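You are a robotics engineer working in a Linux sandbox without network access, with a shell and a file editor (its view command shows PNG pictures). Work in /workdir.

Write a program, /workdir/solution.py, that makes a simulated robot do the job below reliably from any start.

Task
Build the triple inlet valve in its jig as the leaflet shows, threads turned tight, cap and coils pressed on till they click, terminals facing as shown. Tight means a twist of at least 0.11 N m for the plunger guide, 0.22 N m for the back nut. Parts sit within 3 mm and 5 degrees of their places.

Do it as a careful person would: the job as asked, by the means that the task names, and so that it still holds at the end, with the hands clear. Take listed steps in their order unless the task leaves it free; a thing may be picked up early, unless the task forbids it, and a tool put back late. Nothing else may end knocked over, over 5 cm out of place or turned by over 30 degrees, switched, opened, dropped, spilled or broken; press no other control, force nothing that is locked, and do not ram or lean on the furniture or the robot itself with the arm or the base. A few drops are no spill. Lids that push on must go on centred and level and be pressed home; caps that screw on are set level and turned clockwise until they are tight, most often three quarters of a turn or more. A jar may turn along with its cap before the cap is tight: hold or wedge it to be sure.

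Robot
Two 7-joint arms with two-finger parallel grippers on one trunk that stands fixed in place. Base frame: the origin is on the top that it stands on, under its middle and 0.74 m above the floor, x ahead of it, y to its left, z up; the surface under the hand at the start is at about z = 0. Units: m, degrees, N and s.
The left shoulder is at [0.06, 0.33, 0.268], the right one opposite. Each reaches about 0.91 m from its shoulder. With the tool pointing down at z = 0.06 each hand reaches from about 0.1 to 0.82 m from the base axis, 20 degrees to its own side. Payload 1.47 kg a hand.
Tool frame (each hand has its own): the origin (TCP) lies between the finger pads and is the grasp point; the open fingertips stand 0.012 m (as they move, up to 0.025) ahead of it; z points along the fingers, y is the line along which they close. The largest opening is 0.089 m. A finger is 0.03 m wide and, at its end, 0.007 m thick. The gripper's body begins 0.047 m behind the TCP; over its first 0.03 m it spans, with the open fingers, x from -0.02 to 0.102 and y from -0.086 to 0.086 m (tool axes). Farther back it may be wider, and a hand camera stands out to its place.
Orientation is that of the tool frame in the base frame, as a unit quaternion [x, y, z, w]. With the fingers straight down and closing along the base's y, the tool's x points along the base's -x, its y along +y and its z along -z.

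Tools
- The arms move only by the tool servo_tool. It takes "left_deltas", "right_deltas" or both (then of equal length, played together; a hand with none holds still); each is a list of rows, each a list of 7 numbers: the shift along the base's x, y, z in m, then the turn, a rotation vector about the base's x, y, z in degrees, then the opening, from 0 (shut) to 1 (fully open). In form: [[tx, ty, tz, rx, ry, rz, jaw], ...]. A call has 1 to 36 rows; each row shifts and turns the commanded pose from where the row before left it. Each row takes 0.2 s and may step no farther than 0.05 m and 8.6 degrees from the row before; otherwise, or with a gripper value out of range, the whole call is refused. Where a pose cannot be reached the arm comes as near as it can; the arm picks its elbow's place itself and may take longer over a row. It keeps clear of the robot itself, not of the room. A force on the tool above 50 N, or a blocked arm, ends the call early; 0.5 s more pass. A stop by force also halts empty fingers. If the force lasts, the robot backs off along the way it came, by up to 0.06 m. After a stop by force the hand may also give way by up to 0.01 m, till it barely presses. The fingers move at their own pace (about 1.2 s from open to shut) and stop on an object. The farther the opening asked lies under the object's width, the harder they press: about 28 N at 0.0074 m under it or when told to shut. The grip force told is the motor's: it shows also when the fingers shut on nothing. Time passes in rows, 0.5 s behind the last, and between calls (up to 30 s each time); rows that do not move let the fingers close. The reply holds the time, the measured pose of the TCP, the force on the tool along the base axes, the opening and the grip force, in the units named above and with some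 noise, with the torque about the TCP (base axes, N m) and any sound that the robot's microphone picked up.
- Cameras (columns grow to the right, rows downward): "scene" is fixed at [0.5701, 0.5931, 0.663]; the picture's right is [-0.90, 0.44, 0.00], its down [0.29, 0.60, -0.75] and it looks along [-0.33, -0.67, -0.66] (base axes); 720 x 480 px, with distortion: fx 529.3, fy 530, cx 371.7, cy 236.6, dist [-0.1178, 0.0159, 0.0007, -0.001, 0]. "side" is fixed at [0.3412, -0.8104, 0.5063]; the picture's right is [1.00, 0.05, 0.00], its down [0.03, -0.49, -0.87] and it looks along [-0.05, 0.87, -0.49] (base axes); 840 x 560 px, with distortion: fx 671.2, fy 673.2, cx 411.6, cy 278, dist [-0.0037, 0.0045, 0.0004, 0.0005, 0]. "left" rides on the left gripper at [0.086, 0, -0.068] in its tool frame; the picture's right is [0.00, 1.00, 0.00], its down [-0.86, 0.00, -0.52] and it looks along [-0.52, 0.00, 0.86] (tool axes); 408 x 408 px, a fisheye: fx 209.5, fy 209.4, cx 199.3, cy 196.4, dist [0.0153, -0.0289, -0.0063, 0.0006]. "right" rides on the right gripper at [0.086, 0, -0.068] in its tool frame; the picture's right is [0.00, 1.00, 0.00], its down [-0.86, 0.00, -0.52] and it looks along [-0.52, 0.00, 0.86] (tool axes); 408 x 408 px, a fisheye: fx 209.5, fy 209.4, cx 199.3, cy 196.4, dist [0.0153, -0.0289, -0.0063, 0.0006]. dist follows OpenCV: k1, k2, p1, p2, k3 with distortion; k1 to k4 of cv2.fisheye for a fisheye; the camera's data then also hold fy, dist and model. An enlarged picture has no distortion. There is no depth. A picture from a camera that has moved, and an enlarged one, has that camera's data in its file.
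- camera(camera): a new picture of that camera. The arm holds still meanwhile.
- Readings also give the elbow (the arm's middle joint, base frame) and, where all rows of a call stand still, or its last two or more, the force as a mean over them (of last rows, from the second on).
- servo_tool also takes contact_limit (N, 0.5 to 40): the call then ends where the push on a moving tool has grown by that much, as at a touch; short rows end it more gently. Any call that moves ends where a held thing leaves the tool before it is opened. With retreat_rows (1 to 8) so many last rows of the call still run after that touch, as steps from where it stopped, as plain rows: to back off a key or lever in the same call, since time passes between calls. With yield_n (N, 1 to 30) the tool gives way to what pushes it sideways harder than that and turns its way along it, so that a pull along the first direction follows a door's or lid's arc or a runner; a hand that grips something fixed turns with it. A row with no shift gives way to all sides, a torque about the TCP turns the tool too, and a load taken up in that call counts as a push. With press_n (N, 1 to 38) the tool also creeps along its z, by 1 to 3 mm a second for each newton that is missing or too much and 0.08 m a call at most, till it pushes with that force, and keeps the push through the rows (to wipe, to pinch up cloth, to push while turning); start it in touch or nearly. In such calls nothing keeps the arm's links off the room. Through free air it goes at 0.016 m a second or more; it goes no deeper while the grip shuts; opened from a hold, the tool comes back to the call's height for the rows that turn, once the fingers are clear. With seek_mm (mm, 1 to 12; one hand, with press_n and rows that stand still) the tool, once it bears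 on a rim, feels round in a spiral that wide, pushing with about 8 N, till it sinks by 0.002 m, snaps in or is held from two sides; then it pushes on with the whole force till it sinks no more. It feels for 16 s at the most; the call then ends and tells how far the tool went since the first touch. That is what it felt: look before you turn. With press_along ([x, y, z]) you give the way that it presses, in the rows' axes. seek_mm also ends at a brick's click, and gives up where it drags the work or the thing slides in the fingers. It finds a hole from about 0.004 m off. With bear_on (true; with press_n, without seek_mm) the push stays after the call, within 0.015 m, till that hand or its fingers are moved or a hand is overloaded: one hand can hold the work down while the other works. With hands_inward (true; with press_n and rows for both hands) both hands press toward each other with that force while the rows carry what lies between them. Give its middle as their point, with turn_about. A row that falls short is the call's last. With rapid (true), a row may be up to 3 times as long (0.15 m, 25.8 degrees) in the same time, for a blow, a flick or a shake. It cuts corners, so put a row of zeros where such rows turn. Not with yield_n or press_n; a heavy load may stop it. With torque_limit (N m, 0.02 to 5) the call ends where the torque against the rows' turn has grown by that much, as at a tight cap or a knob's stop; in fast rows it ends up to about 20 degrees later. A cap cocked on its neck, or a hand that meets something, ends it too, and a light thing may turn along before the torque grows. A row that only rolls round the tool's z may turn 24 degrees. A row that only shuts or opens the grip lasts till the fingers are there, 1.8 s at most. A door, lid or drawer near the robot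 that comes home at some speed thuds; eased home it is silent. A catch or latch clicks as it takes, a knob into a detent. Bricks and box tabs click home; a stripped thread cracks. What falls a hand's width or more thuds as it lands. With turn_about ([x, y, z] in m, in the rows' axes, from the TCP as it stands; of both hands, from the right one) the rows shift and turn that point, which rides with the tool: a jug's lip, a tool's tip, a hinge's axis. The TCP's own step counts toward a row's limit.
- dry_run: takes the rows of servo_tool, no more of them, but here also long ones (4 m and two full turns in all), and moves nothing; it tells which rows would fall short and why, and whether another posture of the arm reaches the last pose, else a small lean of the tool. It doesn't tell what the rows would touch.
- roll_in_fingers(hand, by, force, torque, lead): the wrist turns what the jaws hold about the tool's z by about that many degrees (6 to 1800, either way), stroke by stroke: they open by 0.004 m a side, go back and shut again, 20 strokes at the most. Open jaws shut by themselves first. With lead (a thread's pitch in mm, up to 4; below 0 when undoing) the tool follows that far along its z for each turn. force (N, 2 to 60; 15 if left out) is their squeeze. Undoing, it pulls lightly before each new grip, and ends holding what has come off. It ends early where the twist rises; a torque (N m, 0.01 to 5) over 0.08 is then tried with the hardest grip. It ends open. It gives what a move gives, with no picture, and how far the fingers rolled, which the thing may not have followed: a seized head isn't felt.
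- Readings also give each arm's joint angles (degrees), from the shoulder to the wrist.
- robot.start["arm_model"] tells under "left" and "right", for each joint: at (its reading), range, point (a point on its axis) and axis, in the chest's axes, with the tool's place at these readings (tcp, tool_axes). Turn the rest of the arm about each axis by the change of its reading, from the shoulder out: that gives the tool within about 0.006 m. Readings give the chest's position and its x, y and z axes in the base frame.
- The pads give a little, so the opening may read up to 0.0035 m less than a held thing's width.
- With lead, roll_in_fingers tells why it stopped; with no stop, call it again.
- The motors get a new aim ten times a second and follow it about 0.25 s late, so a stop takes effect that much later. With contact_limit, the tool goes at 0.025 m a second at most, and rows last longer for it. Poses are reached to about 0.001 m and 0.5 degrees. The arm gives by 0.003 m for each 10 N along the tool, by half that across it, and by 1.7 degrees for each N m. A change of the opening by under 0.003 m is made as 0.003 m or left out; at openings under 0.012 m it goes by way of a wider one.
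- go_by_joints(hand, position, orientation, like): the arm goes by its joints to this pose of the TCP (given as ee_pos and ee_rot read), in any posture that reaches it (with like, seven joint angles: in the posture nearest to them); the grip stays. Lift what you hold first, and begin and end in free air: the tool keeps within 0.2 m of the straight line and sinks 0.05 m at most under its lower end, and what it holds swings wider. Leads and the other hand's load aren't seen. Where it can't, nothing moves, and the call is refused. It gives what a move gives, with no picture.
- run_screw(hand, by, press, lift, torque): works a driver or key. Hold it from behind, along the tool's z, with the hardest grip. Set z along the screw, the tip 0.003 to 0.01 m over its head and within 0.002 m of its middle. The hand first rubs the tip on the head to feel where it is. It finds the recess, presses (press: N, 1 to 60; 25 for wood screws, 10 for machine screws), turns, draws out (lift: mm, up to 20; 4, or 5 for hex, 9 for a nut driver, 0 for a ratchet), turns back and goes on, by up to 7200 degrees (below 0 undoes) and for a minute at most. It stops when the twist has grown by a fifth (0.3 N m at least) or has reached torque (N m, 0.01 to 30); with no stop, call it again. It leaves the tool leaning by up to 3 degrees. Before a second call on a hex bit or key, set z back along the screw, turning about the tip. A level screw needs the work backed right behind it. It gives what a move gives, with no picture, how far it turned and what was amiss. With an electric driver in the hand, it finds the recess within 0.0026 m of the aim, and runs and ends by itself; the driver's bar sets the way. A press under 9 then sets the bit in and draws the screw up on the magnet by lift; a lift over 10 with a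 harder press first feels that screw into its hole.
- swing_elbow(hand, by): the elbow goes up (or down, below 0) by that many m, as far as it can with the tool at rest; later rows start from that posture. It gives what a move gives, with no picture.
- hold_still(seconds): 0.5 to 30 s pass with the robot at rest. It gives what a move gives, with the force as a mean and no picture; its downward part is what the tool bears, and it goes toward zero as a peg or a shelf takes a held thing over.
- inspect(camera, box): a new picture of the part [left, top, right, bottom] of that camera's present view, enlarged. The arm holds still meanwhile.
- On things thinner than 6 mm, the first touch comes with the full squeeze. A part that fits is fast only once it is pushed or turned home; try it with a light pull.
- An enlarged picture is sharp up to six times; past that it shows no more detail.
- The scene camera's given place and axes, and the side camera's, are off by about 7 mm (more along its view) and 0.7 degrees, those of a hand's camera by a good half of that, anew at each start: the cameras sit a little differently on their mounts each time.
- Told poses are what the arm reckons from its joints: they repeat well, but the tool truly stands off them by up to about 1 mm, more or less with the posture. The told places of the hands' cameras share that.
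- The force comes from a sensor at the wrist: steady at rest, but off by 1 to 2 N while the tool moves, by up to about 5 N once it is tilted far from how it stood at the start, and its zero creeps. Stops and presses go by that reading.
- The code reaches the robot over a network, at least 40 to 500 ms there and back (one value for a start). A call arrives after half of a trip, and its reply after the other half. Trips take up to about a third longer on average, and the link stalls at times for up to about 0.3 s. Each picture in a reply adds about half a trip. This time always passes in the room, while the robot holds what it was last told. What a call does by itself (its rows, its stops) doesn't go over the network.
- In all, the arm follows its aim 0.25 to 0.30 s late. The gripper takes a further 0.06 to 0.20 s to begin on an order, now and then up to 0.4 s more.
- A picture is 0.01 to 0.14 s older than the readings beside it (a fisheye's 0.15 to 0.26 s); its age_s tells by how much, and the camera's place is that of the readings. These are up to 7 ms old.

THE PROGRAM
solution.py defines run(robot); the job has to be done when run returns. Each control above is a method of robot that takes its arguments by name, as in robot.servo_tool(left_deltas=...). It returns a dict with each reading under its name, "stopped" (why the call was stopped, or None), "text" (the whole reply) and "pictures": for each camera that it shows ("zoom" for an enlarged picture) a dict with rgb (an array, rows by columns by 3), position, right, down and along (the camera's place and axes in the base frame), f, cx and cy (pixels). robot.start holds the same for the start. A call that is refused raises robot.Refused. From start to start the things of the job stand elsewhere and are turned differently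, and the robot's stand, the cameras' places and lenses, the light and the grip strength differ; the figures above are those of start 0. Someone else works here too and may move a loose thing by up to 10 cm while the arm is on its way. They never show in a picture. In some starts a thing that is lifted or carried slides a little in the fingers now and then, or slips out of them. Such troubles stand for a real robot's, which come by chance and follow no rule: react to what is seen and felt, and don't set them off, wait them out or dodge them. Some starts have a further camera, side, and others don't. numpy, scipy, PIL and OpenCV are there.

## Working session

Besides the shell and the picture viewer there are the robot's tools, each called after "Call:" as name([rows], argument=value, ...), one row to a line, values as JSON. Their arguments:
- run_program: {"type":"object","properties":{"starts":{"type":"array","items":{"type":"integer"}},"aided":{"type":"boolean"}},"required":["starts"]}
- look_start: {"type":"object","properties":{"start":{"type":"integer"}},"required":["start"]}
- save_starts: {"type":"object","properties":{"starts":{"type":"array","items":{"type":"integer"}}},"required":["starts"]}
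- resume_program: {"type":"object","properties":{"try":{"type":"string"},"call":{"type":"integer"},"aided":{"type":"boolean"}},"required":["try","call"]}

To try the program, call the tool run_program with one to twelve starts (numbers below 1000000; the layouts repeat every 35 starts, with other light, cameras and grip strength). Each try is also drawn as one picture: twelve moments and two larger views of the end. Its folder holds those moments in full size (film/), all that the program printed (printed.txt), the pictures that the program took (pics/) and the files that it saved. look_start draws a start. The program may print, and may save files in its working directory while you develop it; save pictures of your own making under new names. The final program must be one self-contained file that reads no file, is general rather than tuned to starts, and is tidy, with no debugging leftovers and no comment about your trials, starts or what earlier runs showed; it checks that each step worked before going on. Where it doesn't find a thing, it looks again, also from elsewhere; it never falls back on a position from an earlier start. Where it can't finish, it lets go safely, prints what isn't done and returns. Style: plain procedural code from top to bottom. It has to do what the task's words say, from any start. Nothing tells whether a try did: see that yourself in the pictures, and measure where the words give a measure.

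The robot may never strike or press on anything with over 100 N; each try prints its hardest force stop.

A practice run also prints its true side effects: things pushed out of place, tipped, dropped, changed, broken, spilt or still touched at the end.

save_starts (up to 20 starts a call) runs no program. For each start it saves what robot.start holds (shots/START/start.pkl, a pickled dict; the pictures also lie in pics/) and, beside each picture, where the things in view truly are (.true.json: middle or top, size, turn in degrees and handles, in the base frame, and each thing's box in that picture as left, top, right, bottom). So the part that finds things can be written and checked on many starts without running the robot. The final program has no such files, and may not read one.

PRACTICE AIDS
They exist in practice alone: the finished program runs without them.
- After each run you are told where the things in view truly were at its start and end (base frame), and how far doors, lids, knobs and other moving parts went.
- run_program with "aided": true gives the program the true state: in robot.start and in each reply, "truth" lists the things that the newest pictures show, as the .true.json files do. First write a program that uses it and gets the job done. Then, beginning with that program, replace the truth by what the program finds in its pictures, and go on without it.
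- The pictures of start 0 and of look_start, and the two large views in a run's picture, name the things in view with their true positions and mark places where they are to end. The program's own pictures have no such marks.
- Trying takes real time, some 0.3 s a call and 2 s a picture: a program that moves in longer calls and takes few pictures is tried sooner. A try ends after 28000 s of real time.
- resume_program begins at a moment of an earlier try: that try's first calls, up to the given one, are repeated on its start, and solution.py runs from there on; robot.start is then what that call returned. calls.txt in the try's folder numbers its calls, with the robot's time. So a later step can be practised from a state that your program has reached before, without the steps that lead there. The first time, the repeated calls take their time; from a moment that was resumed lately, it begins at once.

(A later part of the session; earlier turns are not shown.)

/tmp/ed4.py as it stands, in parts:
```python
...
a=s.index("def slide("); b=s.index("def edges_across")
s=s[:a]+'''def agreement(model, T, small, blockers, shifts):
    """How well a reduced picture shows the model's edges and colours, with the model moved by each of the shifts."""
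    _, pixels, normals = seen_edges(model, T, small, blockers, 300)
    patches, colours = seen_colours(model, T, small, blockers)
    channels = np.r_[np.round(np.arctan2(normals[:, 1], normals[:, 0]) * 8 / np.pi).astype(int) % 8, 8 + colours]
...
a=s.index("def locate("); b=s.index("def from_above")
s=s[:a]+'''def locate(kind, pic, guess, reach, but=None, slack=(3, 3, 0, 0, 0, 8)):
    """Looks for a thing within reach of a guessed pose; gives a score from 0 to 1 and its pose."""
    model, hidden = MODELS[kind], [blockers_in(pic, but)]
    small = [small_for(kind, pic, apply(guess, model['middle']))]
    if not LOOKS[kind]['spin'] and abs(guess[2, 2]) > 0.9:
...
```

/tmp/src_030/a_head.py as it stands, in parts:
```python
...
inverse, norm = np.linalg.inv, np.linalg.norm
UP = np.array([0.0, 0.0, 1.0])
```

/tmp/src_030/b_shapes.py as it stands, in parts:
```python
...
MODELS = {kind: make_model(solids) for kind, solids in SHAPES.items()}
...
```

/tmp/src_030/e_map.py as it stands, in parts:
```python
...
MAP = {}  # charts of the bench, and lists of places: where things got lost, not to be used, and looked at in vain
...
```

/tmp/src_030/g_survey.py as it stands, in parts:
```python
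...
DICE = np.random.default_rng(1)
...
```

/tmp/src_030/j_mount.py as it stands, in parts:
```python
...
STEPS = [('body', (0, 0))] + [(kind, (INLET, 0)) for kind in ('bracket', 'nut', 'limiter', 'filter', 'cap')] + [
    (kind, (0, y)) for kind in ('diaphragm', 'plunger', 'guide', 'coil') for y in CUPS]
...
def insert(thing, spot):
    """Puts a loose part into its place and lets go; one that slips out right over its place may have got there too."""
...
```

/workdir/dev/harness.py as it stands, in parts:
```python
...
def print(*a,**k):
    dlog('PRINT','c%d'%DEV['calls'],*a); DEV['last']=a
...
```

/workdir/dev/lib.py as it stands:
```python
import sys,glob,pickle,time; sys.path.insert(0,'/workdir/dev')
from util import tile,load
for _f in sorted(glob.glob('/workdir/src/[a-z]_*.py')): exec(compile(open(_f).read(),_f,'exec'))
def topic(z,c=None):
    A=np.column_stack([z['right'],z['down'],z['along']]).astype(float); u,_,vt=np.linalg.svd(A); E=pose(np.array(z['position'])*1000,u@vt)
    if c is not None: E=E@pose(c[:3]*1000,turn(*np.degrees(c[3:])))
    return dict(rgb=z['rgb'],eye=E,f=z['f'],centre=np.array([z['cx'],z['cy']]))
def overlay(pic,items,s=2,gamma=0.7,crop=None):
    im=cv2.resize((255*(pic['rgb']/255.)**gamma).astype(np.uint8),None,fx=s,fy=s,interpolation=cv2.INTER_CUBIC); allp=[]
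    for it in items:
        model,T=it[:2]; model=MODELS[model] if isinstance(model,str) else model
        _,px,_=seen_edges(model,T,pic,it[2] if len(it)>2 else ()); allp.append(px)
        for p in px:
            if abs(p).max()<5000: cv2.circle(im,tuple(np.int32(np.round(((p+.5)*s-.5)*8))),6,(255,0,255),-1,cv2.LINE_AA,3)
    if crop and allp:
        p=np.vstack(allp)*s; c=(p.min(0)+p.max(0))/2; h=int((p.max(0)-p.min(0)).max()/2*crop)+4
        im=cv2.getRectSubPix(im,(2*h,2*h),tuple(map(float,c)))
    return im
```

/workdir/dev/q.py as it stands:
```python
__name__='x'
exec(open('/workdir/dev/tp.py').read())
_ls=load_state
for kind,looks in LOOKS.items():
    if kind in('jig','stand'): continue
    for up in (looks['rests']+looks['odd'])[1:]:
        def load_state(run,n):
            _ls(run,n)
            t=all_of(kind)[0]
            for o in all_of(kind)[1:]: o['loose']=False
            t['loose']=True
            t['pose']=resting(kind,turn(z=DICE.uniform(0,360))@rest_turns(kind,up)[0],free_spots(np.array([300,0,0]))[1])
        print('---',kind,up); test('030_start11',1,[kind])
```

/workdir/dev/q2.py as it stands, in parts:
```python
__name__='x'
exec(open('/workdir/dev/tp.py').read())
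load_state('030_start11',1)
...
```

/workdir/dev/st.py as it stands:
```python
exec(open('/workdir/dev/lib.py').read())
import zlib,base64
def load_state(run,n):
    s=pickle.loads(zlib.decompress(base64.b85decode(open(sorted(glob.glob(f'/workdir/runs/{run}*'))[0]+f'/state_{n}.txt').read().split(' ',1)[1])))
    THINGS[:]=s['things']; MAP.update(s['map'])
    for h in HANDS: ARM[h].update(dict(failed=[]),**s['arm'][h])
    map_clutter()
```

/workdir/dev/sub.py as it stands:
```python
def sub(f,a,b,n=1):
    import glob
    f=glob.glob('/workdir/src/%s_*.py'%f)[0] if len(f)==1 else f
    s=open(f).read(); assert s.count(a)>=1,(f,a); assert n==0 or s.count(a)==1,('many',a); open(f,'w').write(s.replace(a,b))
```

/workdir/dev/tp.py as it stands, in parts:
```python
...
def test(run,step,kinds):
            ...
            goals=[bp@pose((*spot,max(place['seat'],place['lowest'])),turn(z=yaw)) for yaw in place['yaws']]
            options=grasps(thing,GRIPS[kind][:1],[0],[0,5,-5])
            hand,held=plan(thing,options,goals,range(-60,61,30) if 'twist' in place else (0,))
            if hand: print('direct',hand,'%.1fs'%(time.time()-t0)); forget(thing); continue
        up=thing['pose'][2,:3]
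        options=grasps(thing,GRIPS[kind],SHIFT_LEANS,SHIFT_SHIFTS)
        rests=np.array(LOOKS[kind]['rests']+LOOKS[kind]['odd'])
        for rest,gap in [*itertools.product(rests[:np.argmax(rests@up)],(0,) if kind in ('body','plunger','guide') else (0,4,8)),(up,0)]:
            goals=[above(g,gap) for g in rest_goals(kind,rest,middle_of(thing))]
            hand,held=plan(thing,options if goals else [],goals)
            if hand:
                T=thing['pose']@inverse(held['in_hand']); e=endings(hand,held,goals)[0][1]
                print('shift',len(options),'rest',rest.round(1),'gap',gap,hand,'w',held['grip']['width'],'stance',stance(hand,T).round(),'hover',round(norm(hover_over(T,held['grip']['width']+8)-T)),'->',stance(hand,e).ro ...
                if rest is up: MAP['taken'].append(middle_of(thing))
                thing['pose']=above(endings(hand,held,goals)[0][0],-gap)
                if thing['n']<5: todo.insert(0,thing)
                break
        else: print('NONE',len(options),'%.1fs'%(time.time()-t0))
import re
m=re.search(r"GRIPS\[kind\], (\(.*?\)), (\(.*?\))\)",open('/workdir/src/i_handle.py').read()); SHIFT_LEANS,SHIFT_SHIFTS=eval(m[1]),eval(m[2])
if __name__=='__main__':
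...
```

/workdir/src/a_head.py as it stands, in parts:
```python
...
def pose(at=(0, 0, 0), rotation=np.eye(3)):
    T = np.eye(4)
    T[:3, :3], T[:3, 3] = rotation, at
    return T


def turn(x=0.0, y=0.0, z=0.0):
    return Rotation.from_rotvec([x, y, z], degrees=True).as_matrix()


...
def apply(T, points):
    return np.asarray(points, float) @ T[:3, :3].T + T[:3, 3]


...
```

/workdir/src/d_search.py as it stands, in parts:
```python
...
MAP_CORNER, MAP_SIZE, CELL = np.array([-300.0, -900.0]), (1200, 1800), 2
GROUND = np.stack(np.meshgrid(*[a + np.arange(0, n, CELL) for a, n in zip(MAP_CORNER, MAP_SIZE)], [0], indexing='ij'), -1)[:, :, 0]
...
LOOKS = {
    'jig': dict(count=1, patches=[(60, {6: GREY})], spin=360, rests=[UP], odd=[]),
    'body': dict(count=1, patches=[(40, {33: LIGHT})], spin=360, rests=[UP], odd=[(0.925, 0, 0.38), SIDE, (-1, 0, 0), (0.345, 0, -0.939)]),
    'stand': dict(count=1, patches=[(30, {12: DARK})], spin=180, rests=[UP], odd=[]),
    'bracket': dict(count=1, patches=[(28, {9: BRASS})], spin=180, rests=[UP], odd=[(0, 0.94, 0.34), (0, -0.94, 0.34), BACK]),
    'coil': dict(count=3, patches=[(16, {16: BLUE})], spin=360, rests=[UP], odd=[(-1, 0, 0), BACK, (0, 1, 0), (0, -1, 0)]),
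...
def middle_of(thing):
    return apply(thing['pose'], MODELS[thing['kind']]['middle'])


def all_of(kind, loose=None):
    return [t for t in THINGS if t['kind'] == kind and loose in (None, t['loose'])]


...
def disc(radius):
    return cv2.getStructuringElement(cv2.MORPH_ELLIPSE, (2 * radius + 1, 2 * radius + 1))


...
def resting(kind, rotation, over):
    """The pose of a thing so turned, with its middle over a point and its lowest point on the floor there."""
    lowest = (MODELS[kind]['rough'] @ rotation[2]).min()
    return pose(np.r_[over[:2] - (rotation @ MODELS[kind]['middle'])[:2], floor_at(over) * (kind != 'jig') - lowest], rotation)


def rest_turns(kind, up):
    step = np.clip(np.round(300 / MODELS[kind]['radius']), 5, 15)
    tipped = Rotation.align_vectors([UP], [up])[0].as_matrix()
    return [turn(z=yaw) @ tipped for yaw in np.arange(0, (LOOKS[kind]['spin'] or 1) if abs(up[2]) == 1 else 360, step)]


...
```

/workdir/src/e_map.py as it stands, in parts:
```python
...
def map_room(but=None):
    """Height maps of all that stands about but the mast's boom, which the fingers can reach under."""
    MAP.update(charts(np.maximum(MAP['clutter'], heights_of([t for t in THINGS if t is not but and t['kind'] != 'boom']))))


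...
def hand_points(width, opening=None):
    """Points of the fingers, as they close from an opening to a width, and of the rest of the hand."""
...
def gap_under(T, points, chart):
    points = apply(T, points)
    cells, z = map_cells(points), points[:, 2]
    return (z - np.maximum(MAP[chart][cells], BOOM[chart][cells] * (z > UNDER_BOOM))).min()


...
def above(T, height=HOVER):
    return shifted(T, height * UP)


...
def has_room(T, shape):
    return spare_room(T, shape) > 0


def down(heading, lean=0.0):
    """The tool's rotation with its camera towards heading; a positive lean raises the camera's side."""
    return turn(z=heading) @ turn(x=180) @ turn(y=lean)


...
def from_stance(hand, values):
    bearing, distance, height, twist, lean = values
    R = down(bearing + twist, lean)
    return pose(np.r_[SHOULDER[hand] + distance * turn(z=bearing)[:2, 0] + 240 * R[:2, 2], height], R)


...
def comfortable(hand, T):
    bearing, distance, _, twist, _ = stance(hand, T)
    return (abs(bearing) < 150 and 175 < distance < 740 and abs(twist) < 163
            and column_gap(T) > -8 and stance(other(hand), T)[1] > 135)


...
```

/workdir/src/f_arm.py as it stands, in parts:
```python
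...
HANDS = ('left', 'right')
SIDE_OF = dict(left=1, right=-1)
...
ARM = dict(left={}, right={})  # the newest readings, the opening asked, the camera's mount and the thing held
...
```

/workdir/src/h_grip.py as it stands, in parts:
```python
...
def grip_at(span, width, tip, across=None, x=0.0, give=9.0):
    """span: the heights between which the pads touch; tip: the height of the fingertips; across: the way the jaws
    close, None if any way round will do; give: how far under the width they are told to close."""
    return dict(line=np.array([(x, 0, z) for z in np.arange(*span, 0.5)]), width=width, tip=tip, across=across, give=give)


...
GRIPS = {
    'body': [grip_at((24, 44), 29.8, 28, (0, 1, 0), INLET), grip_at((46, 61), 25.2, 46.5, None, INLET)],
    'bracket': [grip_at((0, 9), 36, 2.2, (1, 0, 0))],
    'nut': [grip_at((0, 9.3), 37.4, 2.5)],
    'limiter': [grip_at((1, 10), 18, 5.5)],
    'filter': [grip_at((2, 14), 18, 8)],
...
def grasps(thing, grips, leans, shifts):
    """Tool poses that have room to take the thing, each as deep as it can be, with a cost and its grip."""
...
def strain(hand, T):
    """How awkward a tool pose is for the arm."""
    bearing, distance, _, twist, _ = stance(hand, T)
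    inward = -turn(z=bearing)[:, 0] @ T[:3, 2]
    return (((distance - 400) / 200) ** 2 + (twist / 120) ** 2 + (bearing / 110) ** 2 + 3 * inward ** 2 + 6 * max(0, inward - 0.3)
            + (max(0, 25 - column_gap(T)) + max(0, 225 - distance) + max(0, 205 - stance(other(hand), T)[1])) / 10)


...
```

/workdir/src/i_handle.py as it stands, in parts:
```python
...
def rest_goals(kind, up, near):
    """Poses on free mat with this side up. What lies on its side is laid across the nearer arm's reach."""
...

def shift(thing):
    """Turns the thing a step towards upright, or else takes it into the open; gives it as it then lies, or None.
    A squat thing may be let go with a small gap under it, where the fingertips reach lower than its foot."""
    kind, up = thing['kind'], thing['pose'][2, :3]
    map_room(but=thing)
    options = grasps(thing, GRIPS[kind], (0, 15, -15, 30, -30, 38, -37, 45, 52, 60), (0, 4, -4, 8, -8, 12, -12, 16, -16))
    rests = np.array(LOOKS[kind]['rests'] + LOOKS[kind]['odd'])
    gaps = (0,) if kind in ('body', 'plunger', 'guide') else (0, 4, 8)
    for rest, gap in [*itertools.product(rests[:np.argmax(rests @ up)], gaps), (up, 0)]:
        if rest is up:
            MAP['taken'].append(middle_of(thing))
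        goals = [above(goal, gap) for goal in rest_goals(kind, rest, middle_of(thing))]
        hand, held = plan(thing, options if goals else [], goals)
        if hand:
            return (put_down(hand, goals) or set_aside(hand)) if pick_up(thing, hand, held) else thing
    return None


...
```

```bash
cd /workdir; cat > /tmp/ed12.py <<'E'
import sys; sys.path.insert(0,'/workdir/dev')
from sub import sub
sub('h',"lowest = (ends[:, 2, :3] @ shape[0].T).min(1) + ends[:, 2, 3] + 2 - spare","lowest = (ends[:, 2, :3] @ shape[0].T).min(1) + ends[:, 2, 3] + 2.4 - spare")
sub('h',"above(ends[k], 2 - spare)","above(ends[k], 2.4 - spare)")
sub('i',"(0, 4, -4, 8, -8, 12, -12, 16, -16))","range(-16, 17, 2))")
E
python3 /tmp/ed12.py; sed -i 's/(\\(.\*?\\)), (\\(.\*?\\))\\)"/(\\(.*?\\)), (range\\(.*?\\))\\)"/' dev/tp.py; grep -n "re.search" dev/tp.py; time python3 dev/q.py 2>&1 | cut -c1-190
```

```text
39:m=re.search(r"GRIPS\[kind\], (\(.*?\)), (range\(.*?\))\)",open('/workdir/src/i_handle.py').read()); SHIFT_LEANS,SHIFT_SHIFTS=eval(m[1]),eval(m[2])
--- body (0.925, 0, 0.38)
030_start11 body [332. 204.  42.] up 0.38 shift 431 rest [0. 0. 1.] gap 0 left w 29.8 stance [-26. 293.  84.  30.   0.] hover 55 -> [  33.  258.   39. -110.   68.] 1.0s
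030_start11 body [336. 212.  31.] up 1.00 direct left 0.1s
--- body (1, 0, 0)
030_start11 body [332. 204.  42.] up 0.00 shift 416 rest [0. 0. 1.] gap 0 left w 29.8 stance [  2. 279.  82.  85. -30.] hover 54 -> [ -18.  250.   46. -103.   60.] 1.0s
030_start11 body [172.  40.  31.] up 1.00 direct right 0.1s
--- body (-1, 0, 0)
030_start11 body [332. 204.  43.] up 0.00 shift 205 rest [0. 0. 1.] gap 0 left w 29.8 stance [  1. 231.  30. 107. -30.] hover 54 -> [-31. 273.  46. -99.  60.] 1.4s
030_start11 body [172.  40.  31.] up 1.00 direct right 0.1s
--- body (0.345, 0, -0.939)
030_start11 body [332. 204.  24.] up -0.94 shift 257 rest [0.9 0.  0.4] gap 0 left w 29.8 stance [ -7. 304.  44.  79. -15.] hover 55 -> [-33. 387.  75. -44.  77.] 8.1s
030_start11 body [ 440. -132.   42.] up 0.38 shift 479 rest [0. 0. 1.] gap 0 right w 29.8 stance [  29.  431.   84. -106.    0.] hover 55 -> [ 48. 242.  39. -93.  68.] 0.9s
030_start11 body [ 408. -336.   31.] up 1.00 direct right 0.1s
--- bracket (0, 0.94, 0.34)
030_start11 bracket [332. 204.  39.] up 0.34 shift 202 rest [0. 0. 1.] gap 0 right w 36 stance [ 70. 613.  53.  76. -15.] hover 55 -> [ -7. 367.  26.  97.  55.] 0.4s
030_start11 bracket [ 424. -172.    5.] up 1.00 direct right 0.1s
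--- bracket (0, -0.94, 0.34)
030_start11 bracket [332. 204.  39.] up 0.34 shift 253 rest [0. 0. 1.] gap 0 left w 36 stance [  6. 324.  49.  66. -37.] hover 53 -> [ -44.  305.   29. -100.   33.] 0.6s
030_start11 bracket [172.  40.   4.] up 1.00 direct right 0.1s
--- bracket (0, 0, -1)
030_start11 bracket [332. 204.   5.] up -1.00 shift 140 rest [0.  0.9 0.3] gap 4 left w 36 stance [  4. 220.  29. 106. -37.] hover 53 -> [  29.  280.   41. -112.   73.] 1.0s
030_start11 bracket [336. 212.  39.] up 0.34 shift 284 rest [0. 0. 1.] gap 0 right w 36 stance [ 50. 461.  46.  47.  45.] hover 53 -> [ 86. 426.  29.  61. -25.] 0.5s
030_start11 bracket [172.  40.   4.] up 1.00 direct left 0.1s
--- coil (-1, 0, 0)
030_start11 coil [332. 204.  21.] up 0.00 shift 549 rest [0. 0. 1.] gap 0 left w 31 stance [-14. 415.  29.  25. -30.] hover 54 -> [-25. 233.  25. -93.  60.] 0.7s
030_start11 coil [172.  40.  13.] up 1.00 direct right 0.1s
--- coil (0, 0, -1)
030_start11 coil [332. 204.  13.] up -1.00 shift 633 rest [-1.  0.  0.] gap 0 right w 31 stance [ 74. 536.  29. 114. -30.] hover 54 -> [-39. 343.  27. 108.  60.] 1.7s
030_start11 coil [ 408. -336.   21.] up 0.00 shift 552 rest [0. 0. 1.] gap 0 right w 31 stance [ 17. 412.  29.  52. -30.] hover 54 -> [-39. 260.  25.  86.  60.] 0.7s
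030_start11 coil [ 408. -336.   13.] up 1.00 direct right 0.1s
--- coil (0, 1, 0)
030_start11 coil [332. 204.  16.] up 0.00 shift 252 rest [-1.  0.  0.] gap 0 left w 26.5 stance [-37. 401.  30. -31. -30.] hover 54 -> [-71. 628.  27. 108.  60.] 0.8s
030_start11 coil [ 440. -132.   21.] up 0.00 shift 245 rest [-1.  0.  0.] gap 0 right w 31 stance [ 27. 429.  30. -81.  -0.] hover 55 -> [ 74. 382.  30. -36.  -0.] 4.9s
030_start11 coil [168.  36.  21.] up 0.00 shift 396 rest [-1.  0.  0.] gap 0 right w 31 stance [ 74. 382.  30. -36.   0.] hover 55 -> [ 74. 382.  30. -25.   0.] 1.8s
030_start11 coil [168.  36.  21.] up 0.00 shift 428 rest [-1.  0.  0.] gap 0 left w 31 stance [-70. 313.  30. -62.   0.] hover 55 -> [-25. 300.  30.  68.   0.] 2.8s
030_start11 coil [332. 204.  21.] up 0.00 shift 477 rest [0. 0. 1.] gap 8 left w 31 stance [ -6. 365.  29.  50. -30.] hover 39 -> [  21.  274.   25. -105.   60.] 3.6s
--- coil (0, -1, 0)
030_start11 coil [332. 204.  16.] up 0.00 shift 252 rest [-1.  0.  0.] gap 0 left w 26.5 stance [-38. 398.  30. -33. -30.] hover 54 -> [ -8. 259.  27. -50.  60.] 0.9s
030_start11 coil [432. 104.  21.] up 0.00 shift 180 rest [0. 0. 1.] gap 8 left w 31 stance [ -42.  404.   29. -106.  -15.] hover 55 -> [  26.  269.   43. -108.   75.] 4.3s
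030_start11 coil [336. 212.  13.] up 1.00 direct left 0.1s
--- cap (1, 0, 0)
030_start11 cap [332. 204.  16.] up 0.00 shift 234 rest [0. 0. 1.] gap 0 left w 31 stance [  0. 322.  29.  68. -30.] hover 54 -> [-24. 234.  27. -94.  60.] 0.4s
030_start11 cap [172.  40.   9.] up 1.00 direct right 0.2s
--- cap (0, 0, -1)
030_start11 cap [332. 204.   9.] up -1.00 shift 3736 rest [1. 0. 0.] gap 0 left w 31 stance [ -1. 330.  29.  65. -30.] hover 54 -> [  21.  306.   28. -113.   60.] 10.0s
030_start11 cap [336. 212.  16.] up 0.00 shift 271 rest [0. 0. 1.] gap 0 right w 31 stance [ 51. 426.  30.  36.  52.] hover 52 -> [ 27. 395.  30.  74. -38.] 1.0s
030_start11 cap [ 444. -308.    9.] up 1.00 direct right 0.2s
--- limiter (1, 0, 0)
030_start11 limiter [332. 204.   9.] up 0.00 shift 212 rest [0. 0. 1.] gap 8 left w 18 stance [-40. 394.  30. -37. -30.] hover 54 -> [ -24.  292.   26. -108.   60.] 1.5s
030_start11 limiter [172.  40.   6.] up 1.00 direct right 0.2s
--- nut (1, 0, 0)
030_start11 nut [332. 204.  19.] up 0.00 shift 229 rest [0. 0. 1.] gap 4 left w 37.4 stance [ -2. 347.  30.  59. -30.] hover 39 -> [-24. 234.  27. -93.  60.] 0.7s
030_start11 nut [172.  40.   5.] up 1.00 direct right 0.2s
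--- guide (1, 0, 0)
030_start11 guide [332. 204.  15.] up 0.00 shift 533 rest [0. 0. 1.] gap 0 left w 12.9 stance [-51. 318.  30. -70. -30.] hover 54 -> [ -25.  283.   45. -105.   60.] 1.0s
030_start11 guide [172.  40.  24.] up 1.00 direct right 0.2s
--- guide (0.96, 0, -0.28)
030_start11 guide [332. 204.  12.] up -0.28 shift 514 rest [0. 0. 1.] gap 0 left w 12.9 stance [-13. 429.  30.  25. -30.] hover 54 -> [  4. 296.  46. -76.  76.] 1.4s
030_start11 guide [432. 104.  24.] up 1.00 direct left 0.2s
--- filter (1, 0, 0)
030_start11 filter [332. 204.   9.] up 0.00 shift 202 rest [0. 0. 1.] gap 0 left w 18 stance [  20.  294.   26. -111.   60.] hover 51 -> [-43. 305.  30.  79. -30.] 0.6s
030_start11 filter [172.  40.  11.] up 1.00 direct right 0.2s
--- filter (0, 1, 0)
030_start11 filter [332. 204.   9.] up 0.00 shift 204 rest [0. 0. 1.] gap 4 right w 18 stance [ 48. 567.  29. -94. -37.] hover 53 -> [ 41. 280.  27.  77.  53.] 1.2s
030_start11 filter [172.  40.  12.] up 1.00 direct right 0.2s
--- filter (0.7, 0.7, 0)
030_start11 filter [332. 204.   9.] up 0.00 shift 197 rest [0.7 0.7 0. ] gap 0 left w 18 stance [-26. 299.  26.  78.   0.] hover 55 -> [-70. 309.  26.  63.   0.] 2.5s
030_start11 filter [172.  40.   9.] up 0.00 shift 87 rest [0.7 0.7 0. ] gap 0 right w 18 stance [ 74. 386.  26. -80.   0.] hover 55 -> [ 74. 379.  26. -36.   0.] 2.8s
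030_start11 filter [168.  36.   9.] up 0.00 shift 120 rest [0. 0. 1.] gap 4 left w 18 stance [-41. 305.  29.  78. -37.] hover 53 -> [  38.  264.   27. -100.   53.] 0.9s
030_start11 filter [368. 304.  12.] up 1.00 direct left 0.1s
--- filter (0.7, -0.7, 0)
030_start11 filter [332. 204.   9.] up 0.00 shift 176 rest [0. 0. 1.] gap 4 right w 18 stance [ 50. 586.  30. -89. -30.] hover 54 -> [ 42. 514.  26.  77.  60.] 0.9s
030_start11 filter [336. 212.  11.] up 1.00 direct left 0.2s
--- diaphragm (1, 0, 0)
030_start11 diaphragm [332. 204.   9.] up 0.00 shift 142 rest [1. 0. 0.] gap 0 left w 18.1 stance [-25. 296.  26.   8.   0.] hover 55 -> [-68. 309.  26. -66.   0.] 1.2s
030_start11 diaphragm [172.  40.   9.] up 0.00 shift 125 rest [1. 0. 0.] gap 0 right w 18.1 stance [ 73. 390.  26. -28.   0.] hover 55 -> [ 73. 385.  26. -38.   0.] 0.9s
030_start11 diaphragm [168.  36.   9.] up 0.00 shift 106 rest [1. 0. 0.] gap 0 right w 18.1 stance [ 73. 385.  26. -38.   0.] hover 55 -> [ 71. 307.  26. -68.   0.] 0.9s
030_start11 diaphragm [156. -40.   9.] up 0.00 shift 71 rest [1. 0. 0.] gap 0 left w 18.1 stance [-75. 383.  26.  78.   0.] hover 55 -> [-76. 389.  26.  31.  -0.] 0.7s
030_start11 diaphragm [152. -44.   9.] up 0.00 shift 104 rest [1. 0. 0.] gap 0 right w 18.1 stance [  71.  299.   26. -117.    0.] hover 55 -> [ -0. 349.  26.  78.   0.] 0.8s
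--- diaphragm (0.96, 0, -0.28)
030_start11 diaphragm [332. 204.   8.] up -0.28 shift 158 rest [1. 0. 0.] gap 0 left w 18.1 stance [-20. 359.  29.  22. -15.] hover 55 -> [-70. 308.  30.  68.   1.] 0.8s
030_start11 diaphragm [172.  40.   9.] up 0.00 shift 76 rest [1. 0. 0.] gap 0 right w 18.1 stance [ 74. 386.  26. -76.   0.] hover 55 -> [ 74. 378.  26. -32.   0.] 1.2s
030_start11 diaphragm [168.  36.   9.] up 0.00 shift 123 rest [0. 0. 1.] gap 4 left w 13 stance [ -30.  304.   27. -108.   52.] hover 52 -> [  5. 333.  31.  64. -38.] 0.7s
030_start11 diaphragm [332. 204.   6.] up 1.00 direct left 0.2s
--- diaphragm (0, 0, -1)
030_start11 diaphragm [332. 204.   6.] up -1.00 shift 3078 rest [1. 0. 0.] gap 4 left w 18.1 stance [ -2. 344.  30.  60. -30.] hover 49 -> [ -25.  309.   26. -111.   60.] 14.7s
030_start11 diaphragm [172.  40.   9.] up 0.00 shift 122 rest [1. 0. 0.] gap 0 right w 18.1 stance [ 73. 390.  26. -29.   0.] hover 55 -> [ 73. 385.  26. -40.   0.] 0.8s
030_start11 diaphragm [168.  36.   9.] up 0.00 shift 103 rest [1. 0. 0.] gap 0 left w 18.1 stance [-69. 312.  26. 103.   0.] hover 55 -> [-24. 301.  26.  75.   0.] 0.7s
030_start11 diaphragm [332. 204.   9.] up 0.00 shift 177 rest [0. 0. 1.] gap 4 left w 13 stance [-64. 320.  27. 115.  52.] hover 52 -> [  8. 316.  31.  69. -38.] 0.9s
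030_start11 diaphragm [336. 212.   6.] up 1.00 direct left 0.2s
--- plunger (1, 0, 0)
030_start11 plunger [332. 204.   4.] up 0.00 shift 174 rest [0. 0. 1.] gap 0 right w 8 stance [ 49. 434.  27.  44.  52.] hover 52 -> [ 25. 390.  30.  63. -38.] 0.4s
030_start11 plunger [ 408. -336.   15.] up 1.00 direct right 0.2s
real	1m38.799s
user	1m34.751s
sys	0m0.309s
```

```bash
cd /workdir; cat > /tmp/ed13.py <<'E'
import sys; sys.path.insert(0,'/workdir/dev')
from sub import sub
sub('i','''        if rest is up:
            MAP['taken'].append(middle_of(thing))
        goals = [above(goal, gap) for goal in rest_goals(kind, rest, middle_of(thing))]
''','''        MAP['taken'] += [middle_of(thing)] * (rest is up)
        goals = [above(goal, gap) for goal in rest_goals(kind, rest, middle_of(thing))]
        if rest is up and abs(up[2]) < 0.9:
            goals = [goal for goal in goals if top_end_is_free(kind, goal)] or goals
''')
sub('i','''def shift(thing):''','''def top_end_is_free(kind, T):
    """Whether a hand can lean over the top end of a thing that lies in this pose, as it must to stand it up."""
    heading, at = np.degrees(np.arctan2(T[1, 2], T[0, 2])), apply(T, MODELS[kind]['middle']) + 24 * UP
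    leaned = [pose(at, down(heading, -32)), pose(at, down(heading + 180, 53))]
    return all(has_room(E, hand_points(20)) and any(comfortable(hand, E) and strain(hand, E) < 2.5 for hand in HANDS) for E in leaned)


def shift(thing):''')
sub('/workdir/dev/tp.py','''            goals=[above(g,gap) for g in rest_goals(kind,rest,middle_of(thing))]
''','''            MAP['taken'] += [middle_of(thing)] * (rest is up)
            goals=[above(g,gap) for g in rest_goals(kind,rest,middle_of(thing))]
            if rest is up and abs(up[2])<0.9:
                n=len(goals); goals = [goal for goal in goals if top_end_is_free(kind, goal)] or goals; print('(%d of %d)'%(len(goals),n),end=' ')
''')
sub('/workdir/dev/tp.py',"                if rest is up: MAP['taken'].append(middle_of(thing))\n","")
E
python3 /tmp/ed13.py; cat > dev/q.py <<'E'
__name__='x'
exec(open('/workdir/dev/tp.py').read())
import io,contextlib
_ls=load_state
for run0 in sys.argv[1].split(','):
  for kind,looks in LOOKS.items():
    if kind in('jig','stand') or len(sys.argv)>2 and kind not in sys.argv[2]: continue
    for up in (looks['rests']+looks['odd'])[1:]:
        def load_state(run,n):
            _ls(run,n)
            t=all_of(kind)[0]
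            for o in all_of(kind)[1:]: o['loose']=False
            t['loose']=True
            map_room(but=t)
            free=(cv2.dilate(MAP['tight'],disc(int(MODELS[kind]['radius'])))[::CELL,::CELL]<7)&(norm(GROUND-all_of('jig')[0]['pose'][:3,3],axis=-1)<250)&(GROUND[...,0]>100)
            spot=DICE.choice(GROUND[free])
            t['pose']=resting(kind,turn(z=DICE.uniform(0,360))@rest_turns(kind,up)[0],spot)
        f=io.StringIO()
        with contextlib.redirect_stdout(f): test(run0,1,[kind])
        L=f.getvalue().strip().split('\n')
        print(run0,kind,up,len(L),'ok' if 'direct' in L[-1] else 'FAIL',' | '.join(re.sub(r'.*?(\[.*?\]) up (\S+) (\(.*?\) )?(\S+).*',r'\1\2\3',l).replace('.','').replace('  ',' ') for l in L))
E
(python3 dev/q.py 030_start11 > /tmp/q1.txt 2>&1 &  python3 dev/q.py 030_start12 > /tmp/q2.txt 2>&1; wait); cat /tmp/q1.txt /tmp/q2.txt | cut -c1-200
```

```text
030_start11 body (0.925, 0, 0.38) 2 ok [160 20 42]038 | [332 204 31]100
030_start11 body (1, 0, 0) 2 ok [164 64 42]000 | [432 96 31]100
030_start11 body (-1, 0, 0) 2 ok [126 52 43]000 | [168 36 31]100
030_start11 body (0.345, 0, -0.939) 3 ok [128 84 24]-094 | [ 408 -336  42]038 | [ 408 -336  31]100
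030_start11 bracket (0, 0.94, 0.34) 2 ok [354 178 39]034 | [336 212  4]100
030_start11 bracket (0, -0.94, 0.34) 2 ok [ 394 -132  39]034 | [168 36  4]100
030_start11 bracket (0, 0, -1) 3 ok [236 54  5]-100 | [332 204 39]034 | [172 40  4]100
030_start11 coil (-1, 0, 0) 2 ok [358 80 27]000 | [168 36 13]100
030_start11 coil (0, 0, -1) 3 ok [456 -32 13]-100 | [336 212 21]000 | [172 40 13]100
030_start11 coil (0, 1, 0) 3 ok [342 186 16]000 | [ 440 -132  21]000 | [ 408 -336  13]100
030_start11 coil (0, -1, 0) 3 ok [314 240 16]000 | [432 104 21]000 | [336 212 13]100
030_start11 cap (1, 0, 0) 2 ok [148 186 16]000 | [168 36  9]100
030_start11 cap (0, 0, -1) 4 ok [308 232  9]-100 | [172 40 16]000(10 of 36)  | [332 204 16]000 | [ 444 -308  9]100
030_start11 limiter (1, 0, 0) 1 FAIL [ 482 -116  9]000(14 of 36) 
030_start11 nut (1, 0, 0) 2 ok [166 66 19]000 | [332 204  5]100
030_start11 guide (1, 0, 0) 3 ok [400 -34 15]000(13 of 36)  | [168 36 15]000 | [168 36 24]100
030_start11 guide (0.96, 0, -0.28) 3 ok [448 200 12]-028 | [388 252 15]000 | [388 252 23]100
030_start11 filter (1, 0, 0) 3 ok [476 -56  9]000(13 of 36)  | [336 212  9]000 | [336 212 12]100
030_start11 filter (0, 1, 0) 1 FAIL [348 30 15]000(12 of 36) 
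030_start11 filter (0.7, 0.7, 0) 3 ok [456 -22  9]000(12 of 36)  | [ 408 -336  9]000 | [ 408 -336  12]100
030_start11 filter (0.7, -0.7, 0) 3 ok [282 -86 15]000(15 of 36)  | [168 36  9]000 | [168 36 12]100
030_start11 diaphragm (1, 0, 0) 3 ok [456 50  9]000(11 of 36)  | [336 212  9]000 | [ 408 -336  6]100
030_start11 diaphragm (0.96, 0, -0.28) 4 ok [190 -62  8]-028 | [168 36  9]000(13 of 36)  | [332 204  9]000 | [336 212  6]100
030_start11 diaphragm (0, 0, -1) 3 ok [ 282 -212  7]-100 | [ 408 -336  9]000 | [ 408 -336  6]100
030_start11 plunger (1, 0, 0) 3 ok [148 -66  4]000(36 of 36)  | [176 36  4]000 | [176 36 15]100
030_start12 body (0.925, 0, 0.38) 2 ok [ 256 -182  42]038 | [468 32 31]100
030_start12 body (1, 0, 0) 2 ok [ 264 -184  42]000 | [468 32 31]100
030_start12 body (-1, 0, 0) 2 ok [436 -22 43]000 | [468 32 31]100
030_start12 body (0.345, 0, -0.939) 4 ok [450 -68 24]-094 | [468 32 42]000 | [464 48 42]038 | [456 72 31]100
030_start12 bracket (0, 0.94, 0.34) 2 ok [ 408 -302  39]034 | [ 428 -344  4]100
030_start12 bracket (0, -0.94, 0.34) 2 ok [ 244 -208  39]034 | [ 416 -336  4]100
030_start12 bracket (0, 0, -1) 3 ok [478 -72  5]-100 | [400 196 39]034 | [400 196  5]100
030_start12 coil (-1, 0, 0) 2 ok [328 30 21]000 | [456 72 13]100
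030_start12 coil (0, 0, -1) 5 ok [460 -34 13]-100 | [456 72 13]-100 | [172 60 13]-100 | [400 196 21]000 | [400 196 13]100
030_start12 coil (0, 1, 0) 4 ok [432  0 16]000 | [468 32 21]000(17 of 36)  | [172 56 21]000 | [400 196 13]100
030_start12 coil (0, -1, 0) 4 ok [ 400 -242  21]000(16 of 36)  | [ 336 -328  16]000 | [468 32 21]000 | [464 44 13]100
030_start12 cap (1, 0, 0) 2 ok [ 172 -212  16]000 | [172 56  9]100
030_start12 cap (0, 0, -1) 3 ok [ 150 -270  9]-100 | [ 352 -572  15]000 | [ 352 -572  9]100
030_start12 limiter (1, 0, 0) 2 ok [ 358 -288  9]000 | [468 32  6]100
030_start12 nut (1, 0, 0) 2 ok [496 50 19]000 | [464 48  5]100
030_start12 guide (1, 0, 0) 3 ok [ 138 -258  15]000(16 of 36)  | [ 228 -188  15]000 | [172 56 24]100
030_start12 guide (0.96, 0, -0.28) 2 ok [ 468 -200  12]-028 | [468 32 24]100
030_start12 filter (1, 0, 0) 2 ok [ 210 -322  9]000 | [468 32 12]100
030_start12 filter (0, 1, 0) 3 ok [ 228 -294  9]000(12 of 36)  | [ 320 -344  9]000 | [ 320 -344  11]100
030_start12 filter (0.7, 0.7, 0) 2 ok [ 312 -390  9]000 | [ 352 -572  12]100
030_start12 filter (0.7, -0.7, 0) 2 ok [ 160 -182  9]000 | [456 72 12]100
030_start12 diaphragm (1, 0, 0) 2 ok [ 152 -176  9]000 | [ 228 -188  6]100
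030_start12 diaphragm (0.96, 0, -0.28) 3 ok [ 502 -174  8]-028 | [428 36  9]000 | [428 36  6]100
030_start12 diaphragm (0, 0, -1) 4 ok [ 316 -352  7]-100 | [ 352 -572  9]000(12 of 36)  | [ 272 -640  9]000 | [ 272 -640  6]100
030_start12 plunger (1, 0, 0) 2 ok [ 186 -156  4]000 | [ 228 -188  15]100
```

```bash
cd /workdir; cat > dev/q2.py <<'E'
exec(open('/workdir/dev/st.py').read())
load_state('030_start11',1)
im=cv2.applyColorMap(np.uint8(np.clip(MAP['exact'],0,120)*2)[300:900,500:1300],cv2.COLORMAP_TURBO)
for p in ((482,-116),(348,30),(172,40),(332,204)): cv2.circle(im,(p[1]+400,p[0]),9,(255,255,255),1)
cv2.imwrite('dev/a.png',im[::-1,::-1])
E
python3 dev/q2.py
```

```text
(no output)
```

View /workdir/dev/a.png

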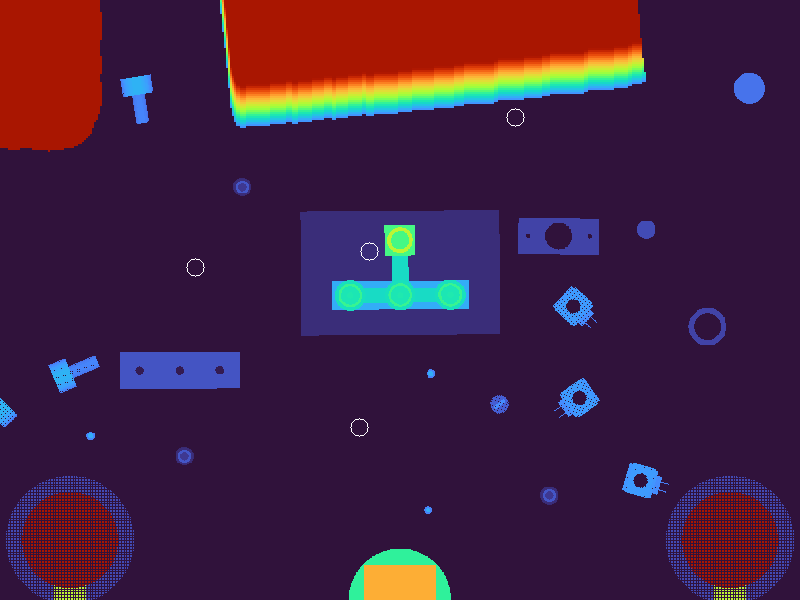

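```bash
cd /workdir; cat > /tmp/ed14.py <<'E'
import sys; sys.path.insert(0,'/workdir/dev')
from sub import sub
sub('h','''# The first grip of each kind''','''def end_grip(length):
    return grip_at((length / 2 - 2, length / 2 + 2), length, 0, (0, 0, 1))


# The first grip of each kind''')
sub('h',"[grip_at((0, 9.3), 37.4, 2.5)]","[grip_at((0, 9.3), 37.4, 2.5), end_grip(9.3)]")
sub('h',"[grip_at((1, 10), 18, 5.5)]","[grip_at((1, 10), 18, 5.5), end_grip(11)]")
sub('h',"[grip_at((2, 14), 18, 8)]","[grip_at((2, 14), 18, 8), end_grip(23), grip_at((15, 23), 3, 16, (0, 1, 0))]")
sub('h',"[grip_at((0, 17), 31, 7)]","[grip_at((0, 17), 31, 7), end_grip(18)]")
sub('h',"grip_at((0.5, 5), 18.1, 1.5, give=3)]","grip_at((0.5, 5), 18.1, 1.5, give=3), end_grip(13)]")
sub('h',"grip_at((21.5, 26), 49, 0, (0, 0, 1))]","end_grip(48)]")
sub('h',"grip_at((11, 15.5), 26.5, 0, (0, 0, 1))]","end_grip(26.5)]")
E
python3 /tmp/ed14.py
cat > dev/q3.py <<'E'
__name__='x'
exec(open('/workdir/dev/tp.py').read())
run0=sys.argv[1]
for kind in sys.argv[2].split(','):
    step=[k for k,(s,_) in enumerate(STEPS) if s==kind][-1]
    load_state(run0,step)
    for h in HANDS:
        ARM[h]['pose']=from_stance(h,(SIDE_OF[h]*45,280,330,-SIDE_OF[h]*45,0)); ARM[h]['joints']=[0]*7; ARM[h]['held']=None
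    t=all_of(kind,loose=True)[0]; map_room(but=t); J=all_of('jig')[0]['pose']; looks=LOOKS[kind]; res=[]
    while len(res)<24:
        ups=looks['rests']+looks['odd']; up=ups[DICE.integers(len(ups))]
        loc=np.r_[DICE.uniform((-50,-100),(100,100)),0]
        t['pose']=resting(kind,turn(z=DICE.uniform(0,360))@rest_turns(kind,up)[0],apply(J,loc))
        if gap_under(t['pose'],MODELS[kind]['skin'],'exact')<-1: continue
        options=grasps(t,GRIPS[kind],SHIFT_LEANS,SHIFT_SHIFTS)
        options=[o for o in options if any(comfortable(h,o[1]) for h in HANDS)]
        res.append((len(options),loc[:2].round().astype(int).tolist(),np.round(up,1).tolist()))
    print(kind,'none:',[r[1:] for r in res if r[0]==0],'few:',sum(0<r[0]<6 for r in res),flush=True)
E
(python3 dev/q3.py 030_start11 nut,limiter,filter,cap,bracket > /tmp/q1.txt 2>&1 &  python3 dev/q3.py 030_start11 diaphragm,plunger,guide,coil > /tmp/q2.txt 2>&1; wait); cat /tmp/q1.txt /tmp/q2.txt | cut -c1-400
```

```text
nut none: [([21, -45], [1, 0, 0])] few: 0
limiter none: [] few: 1
filter none: [([36, 58], [0.7, -0.7, 0.0]), ([37, 63], [0.7, -0.7, 0.0])] few: 1
cap none: [([41, -57], [1, 0, 0])] few: 1
bracket none: [([-20, -97], [0.0, 0.0, 1.0]), ([-39, 4], [0, 0, -1]), ([36, 65], [0, 0, -1]), ([-37, -8], [0.0, 0.9, 0.3])] few: 1
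diaphragm none: [([84, -15], [0.0, 0.0, 1.0]), ([29, -70], [1.0, 0.0, -0.3])] few: 2
plunger none: [([27, -39], [1, 0, 0])] few: 1
guide none: [] few: 0
coil none: [([-29, 50], [0, 1, 0]), ([1, -92], [0, 1, 0]), ([-7, -92], [0, -1, 0]), ([-3, 97], [0, 1, 0])] few: 1
```

```bash
cd /workdir; cat dev/mk.py; cat dev/harness.py 2>/dev/null | head -90; ls dev; cat dev/cu.py; du -sh runs; df -h . | tail -1
```

```text
# usage: mk.py [stop=N] [from=RUNDIR:step] [extra.py]
import sys,glob,ast
s=''.join(open(f).read() for f in sorted(glob.glob('/workdir/src/[a-z]_*.py')))+open('/workdir/dev/harness.py').read()
for a in sys.argv[1:]:
    if a.startswith('stop='): s+="DEV['stop']=%d\n"%int(a[5:])
    elif a.startswith('from='):
        r,n=a[5:].split(':'); c,st=open(sorted(glob.glob(f'/workdir/runs/{r}*'))[0]+f'/state_{n}.txt').read().split(' ',1); s+="DEV['state']=%r\n"%st; print('resume at call',c)
    else: s+=open(a).read()
ast.parse(s); open('/workdir/solution.py','w').write(s); print(len(s))


import pickle, zlib, base64, time
DEV = dict(stop=99, state=None, calls=0, n=0, t=0)
_log = open('log.txt', 'w')
def dlog(*a):
    _print(*a, file=_log, flush=True)
class Proxy:
    def __init__(self, robot):
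        self.r, self.start, self.Refused = robot, robot.start, robot.Refused
    def __getattr__(self, name):
        def call(**kw):
            DEV['calls'] += 1
            try:
                rep = getattr(self.r, name)(**kw)
            except self.Refused as e:
                dlog(DEV['calls'], name, 'REFUSED', e); raise
            DEV['t'] = rep.get('time', DEV['t'])
            hand = kw.get('hand') or ('left' if 'left_deltas' in kw else 'right')
            opts = {k: v for k, v in kw.items() if 'deltas' not in k and k != 'box'}
            if name == 'dry_run':
                dlog(DEV['calls'], name, hand, rep['text'].replace(' hand would fall short','')[:250].replace('\n', ' '))
            elif name != 'inspect':
                extra = [l for l in rep['text'].split('\n') if not l.startswith(('left_', 'right_', 'chest', 'time', 'left joints', 'right joints'))]
                dlog(DEV['calls'], 't%.0f' % DEV['t'], name[:5], hand[0], len(kw.get(hand + '_deltas', [])), ' '.join('%s=%s'%(k[:5],v) for k,v in opts.items() if k not in ('hand','press_along')), '[%.1f %.1f %.1f]'%tuple(np.array(rep[hand + '_ee_pos']) * 1000), 'F %.0f %.0f %.1f'%tuple(rep[hand + '_contact_force']), 'w%.1f g%.0f' % (rep[hand + '_gripper_width'] * 1000, rep[hand + '_gripper_force']), 'j %.0f %.0f %.0f' % tuple(rep[hand + '_joint angles'][4:]), ' '.join(extra).replace('the force on the tool changed by as much as was asked','TOUCH').split('; the commanded')[0][:200], 'HEARD %r' % rep['heard'] if 'heard' in rep else '')
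            return rep
        return call
_connect,_take_step,_find_things,_run,_sight_seat,_lower_onto,_has_slid,_locate,_print=connect,take_step,find_things,run,sight_seat,lower_onto,has_slid,locate,print
ALL=list(STEPS)
def print(*a,**k):
    dlog('PRINT','c%d'%DEV['calls'],*a); DEV['last']=a
def connect(robot):
    robot = Proxy(robot)
    if not DEV['state']:
        return _connect(robot)
    s = pickle.loads(zlib.decompress(base64.b85decode(DEV['state'])))
    LINK.update(robot=robot,clicked=False,setbacks=0); THINGS[:] = s['things']; MAP.update(s['map']); DEV['calls'] = s['calls']
    for h in HANDS: ARM[h].update(dict(failed=[]),**s['arm'][h])
    for t in THINGS: t.setdefault('done',True)
    map_clutter(); STEPS[:]=ALL[s['n']:DEV['stop']]
def run(robot):
    STEPS[:]=ALL[:DEV['stop']]
    try: _run(robot)
    except Exception:
        import traceback; tb=traceback.format_exc(); dlog(tb); print('CRASH',' '.join(tb.split('\n')[-5:])[-330:])
    _print(*DEV['last'])
    import resource; dlog('END t%.0f cpu %.0f mem %.0f'%(DEV['t'],time.process_time(),resource.getrusage(0).ru_maxrss/1000))
def take_step(kind,spot):
    n=ALL.index((kind,spot))
    if ARM['left']['calibrated'] and DEV.get('saved')!=n: dev_state(n); DEV['saved']=n
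    _take_step(kind,spot)
def find_things(pics,kinds,odd=False):
    _find_things(pics,kinds,odd)
    if kinds!=['jig','body']: dev_survey(pics,kinds)
def locate(*a,**k):
    r=_locate(*a,**k); DEV.setdefault('scores',[]).append(r[0])
    if 'call' in a[1] and a[1]['suits']==('small',): dlog('   locate',a[0],'%.2f'%r[0])
    return r
def sight_seat(thing,*a):
    DEV['scores']=[]
    try: r=_sight_seat(thing,*a)
    except Setback: dlog('SEAT',thing['kind'],'x rise none score %.2f'%max(DEV['scores']+[0])); raise
    dlog('SEAT',thing['kind'],thing['hand'],'rise %.1f%s%s score %.2f'%(r[2,3]-thing['pose'][2,3],'/%.0fdeg'%wrap(yaw_of(r)-yaw_of(thing['pose'])) if thing['kind'] in('coil','bracket') else '','!'*(len(DEV['scores'])//4-1),max(DEV['scores']))); return r
def lower_onto(hand,base,*a):
    h=ARM[hand]['held']; _lower_onto(hand,base,*a); dlog('LOWER',h['kind'][:4].ljust(4,'s'),hand,'foot %.1f'%(inverse(base['pose'])@ARM[hand]['pose']@h['in_hand'])[2,3])
def has_slid(hand):
    b=ARM[hand]['held']['in_hand']; r=_has_slid(hand)
    if r: n=ARM[hand]['held']['in_hand']; m=MODELS[ARM[hand]['held']['kind']]['middle']; dlog('SLID',ARM[hand]['held']['kind'],(apply(n,m)-apply(b,m)).round(1),turn_of(n@inverse(b)).round(1))
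    return r
_plan=plan
def plan(thing,options,goals,sweep=(0,)):
    t0=time.process_time(); r=_plan(thing,options,goals,sweep)
    if r[0]: dlog('PLAN',thing['kind'],middle_of(thing).round(),'up %.2f'%thing['pose'][2,2],r[0],'w',r[1]['grip']['width'],stance(r[0],thing['pose']@inverse(r[1]['in_hand'])).round(),'gap %.0f'%column_gap(thing['pose']@inverse(r[1]['in_hand'])),'-> up %.2f'%goals[0][2,2],'cpu %.1f'%(time.process_time()-t0))
    elif options: dlog('PLAN',thing['kind'],'none of',len(options),'x',len(goals),'cpu %.1f'%(time.process_time()-t0))
    return r
def dev_state(n):
    arm = {h: dict(a, lens={k: v for k, v in a['lens'].items() if k != 'rgb'}) for h, a in ARM.items()}
    m = {k: MAP[k] for k in ('bare', 'known', 'bench', 'robot', 'lost', 'taken', 'empty')}; m['views'] = np.ones_like(MAP['views']); m['bright'] = np.round(MAP['bright'] / MAP['views'] * 3) / 3
    open('state_%d.txt' % n, 'w').write('%d %s' % (DEV['calls'], base64.b85encode(zlib.compress(pickle.dumps(dict(things=THINGS, map=m, arm=arm, n=n, calls=DEV['calls'])))).decode()))
    dlog('=== step', n, ALL[n], 'call', DEV['calls'], 'cpu %.0f' % time.process_time())
def _slim(p):
    return {k: v for k, v in p.items() if k in ('rgb', 'f', 'centre', 'hand', 'tool', 'eye', 'width', 'suits')}
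def dev_survey(pics,kinds):
    DEV['n']+=1
    pickle.dump(dict(pics=[_slim(p) for p in pics], things=THINGS, map={k: MAP[k] for k in ('bare', 'bench')}), open('survey%s.pkl'%(DEV['n'] if DEV['n']>1 else ''), 'wb'))
    cv2.imwrite('map.png', cv2.applyColorMap(np.uint8(np.minimum(MAP['tight'], 300) ** .6 * 8.3)[::-1, ::-1], cv2.COLORMAP_TURBO))
    dlog('survey', len(pics), [(t['kind'], round(float(t['score']), 2), middle_of(t)[:2].round().tolist()) for t in THINGS[3:]])
    print('survey %d pics' % len(pics), kinds if len(kinds)<9 else '', 'missing', missing())
_fit, _close_up = fit, close_up
def close_up(*a, **k):
a.png
absent.py
b.png
base.py
build.sh
cal0.py
cal1.py
cal_left0.npy
cal_right0.npy
cu.py
e1.py
e2.py
e3.py
e4.py
e5.py
e6.py
e7.py
fits.py
harness.py
lib.py
mk.py
mos.py
pl2.py
pl3.py
plset.py
polar.py
prof.py
q.py
q2.py
q3.py
rect.py
refine.py
rep.sh
sheet.py
show.sh
spot.py
st.py
sub.py
t1.py
t2.py
t3.py
t4.py
t5.py
test_find.py
topview.py
tp.py
truth.py
util.py
x1.py
# cu.py RUN_start CALL... -> dev/a.png of close-ups
import sys,pickle,cv2,numpy as np,glob
d=glob.glob('/workdir/runs/'+sys.argv[1])[0]
ims=[cv2.resize((255*(pickle.load(open(f'{d}/cu_{int(c):04d}.pkl','rb'))['rgb']/255.)**0.8).astype(np.uint8),(420,420)) for c in sys.argv[2:]]
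while len(ims)%3 and len(ims)>3: ims.append(ims[0]*0)
n=min(3,len(ims))
cv2.imwrite('/workdir/dev/a.png',np.vstack([np.hstack(ims[k:k+n]) for k in range(0,len(ims),n)])[...,::-1])
4.6G	runs
/dev/vda        252G  6.2G   75G   8% /
```

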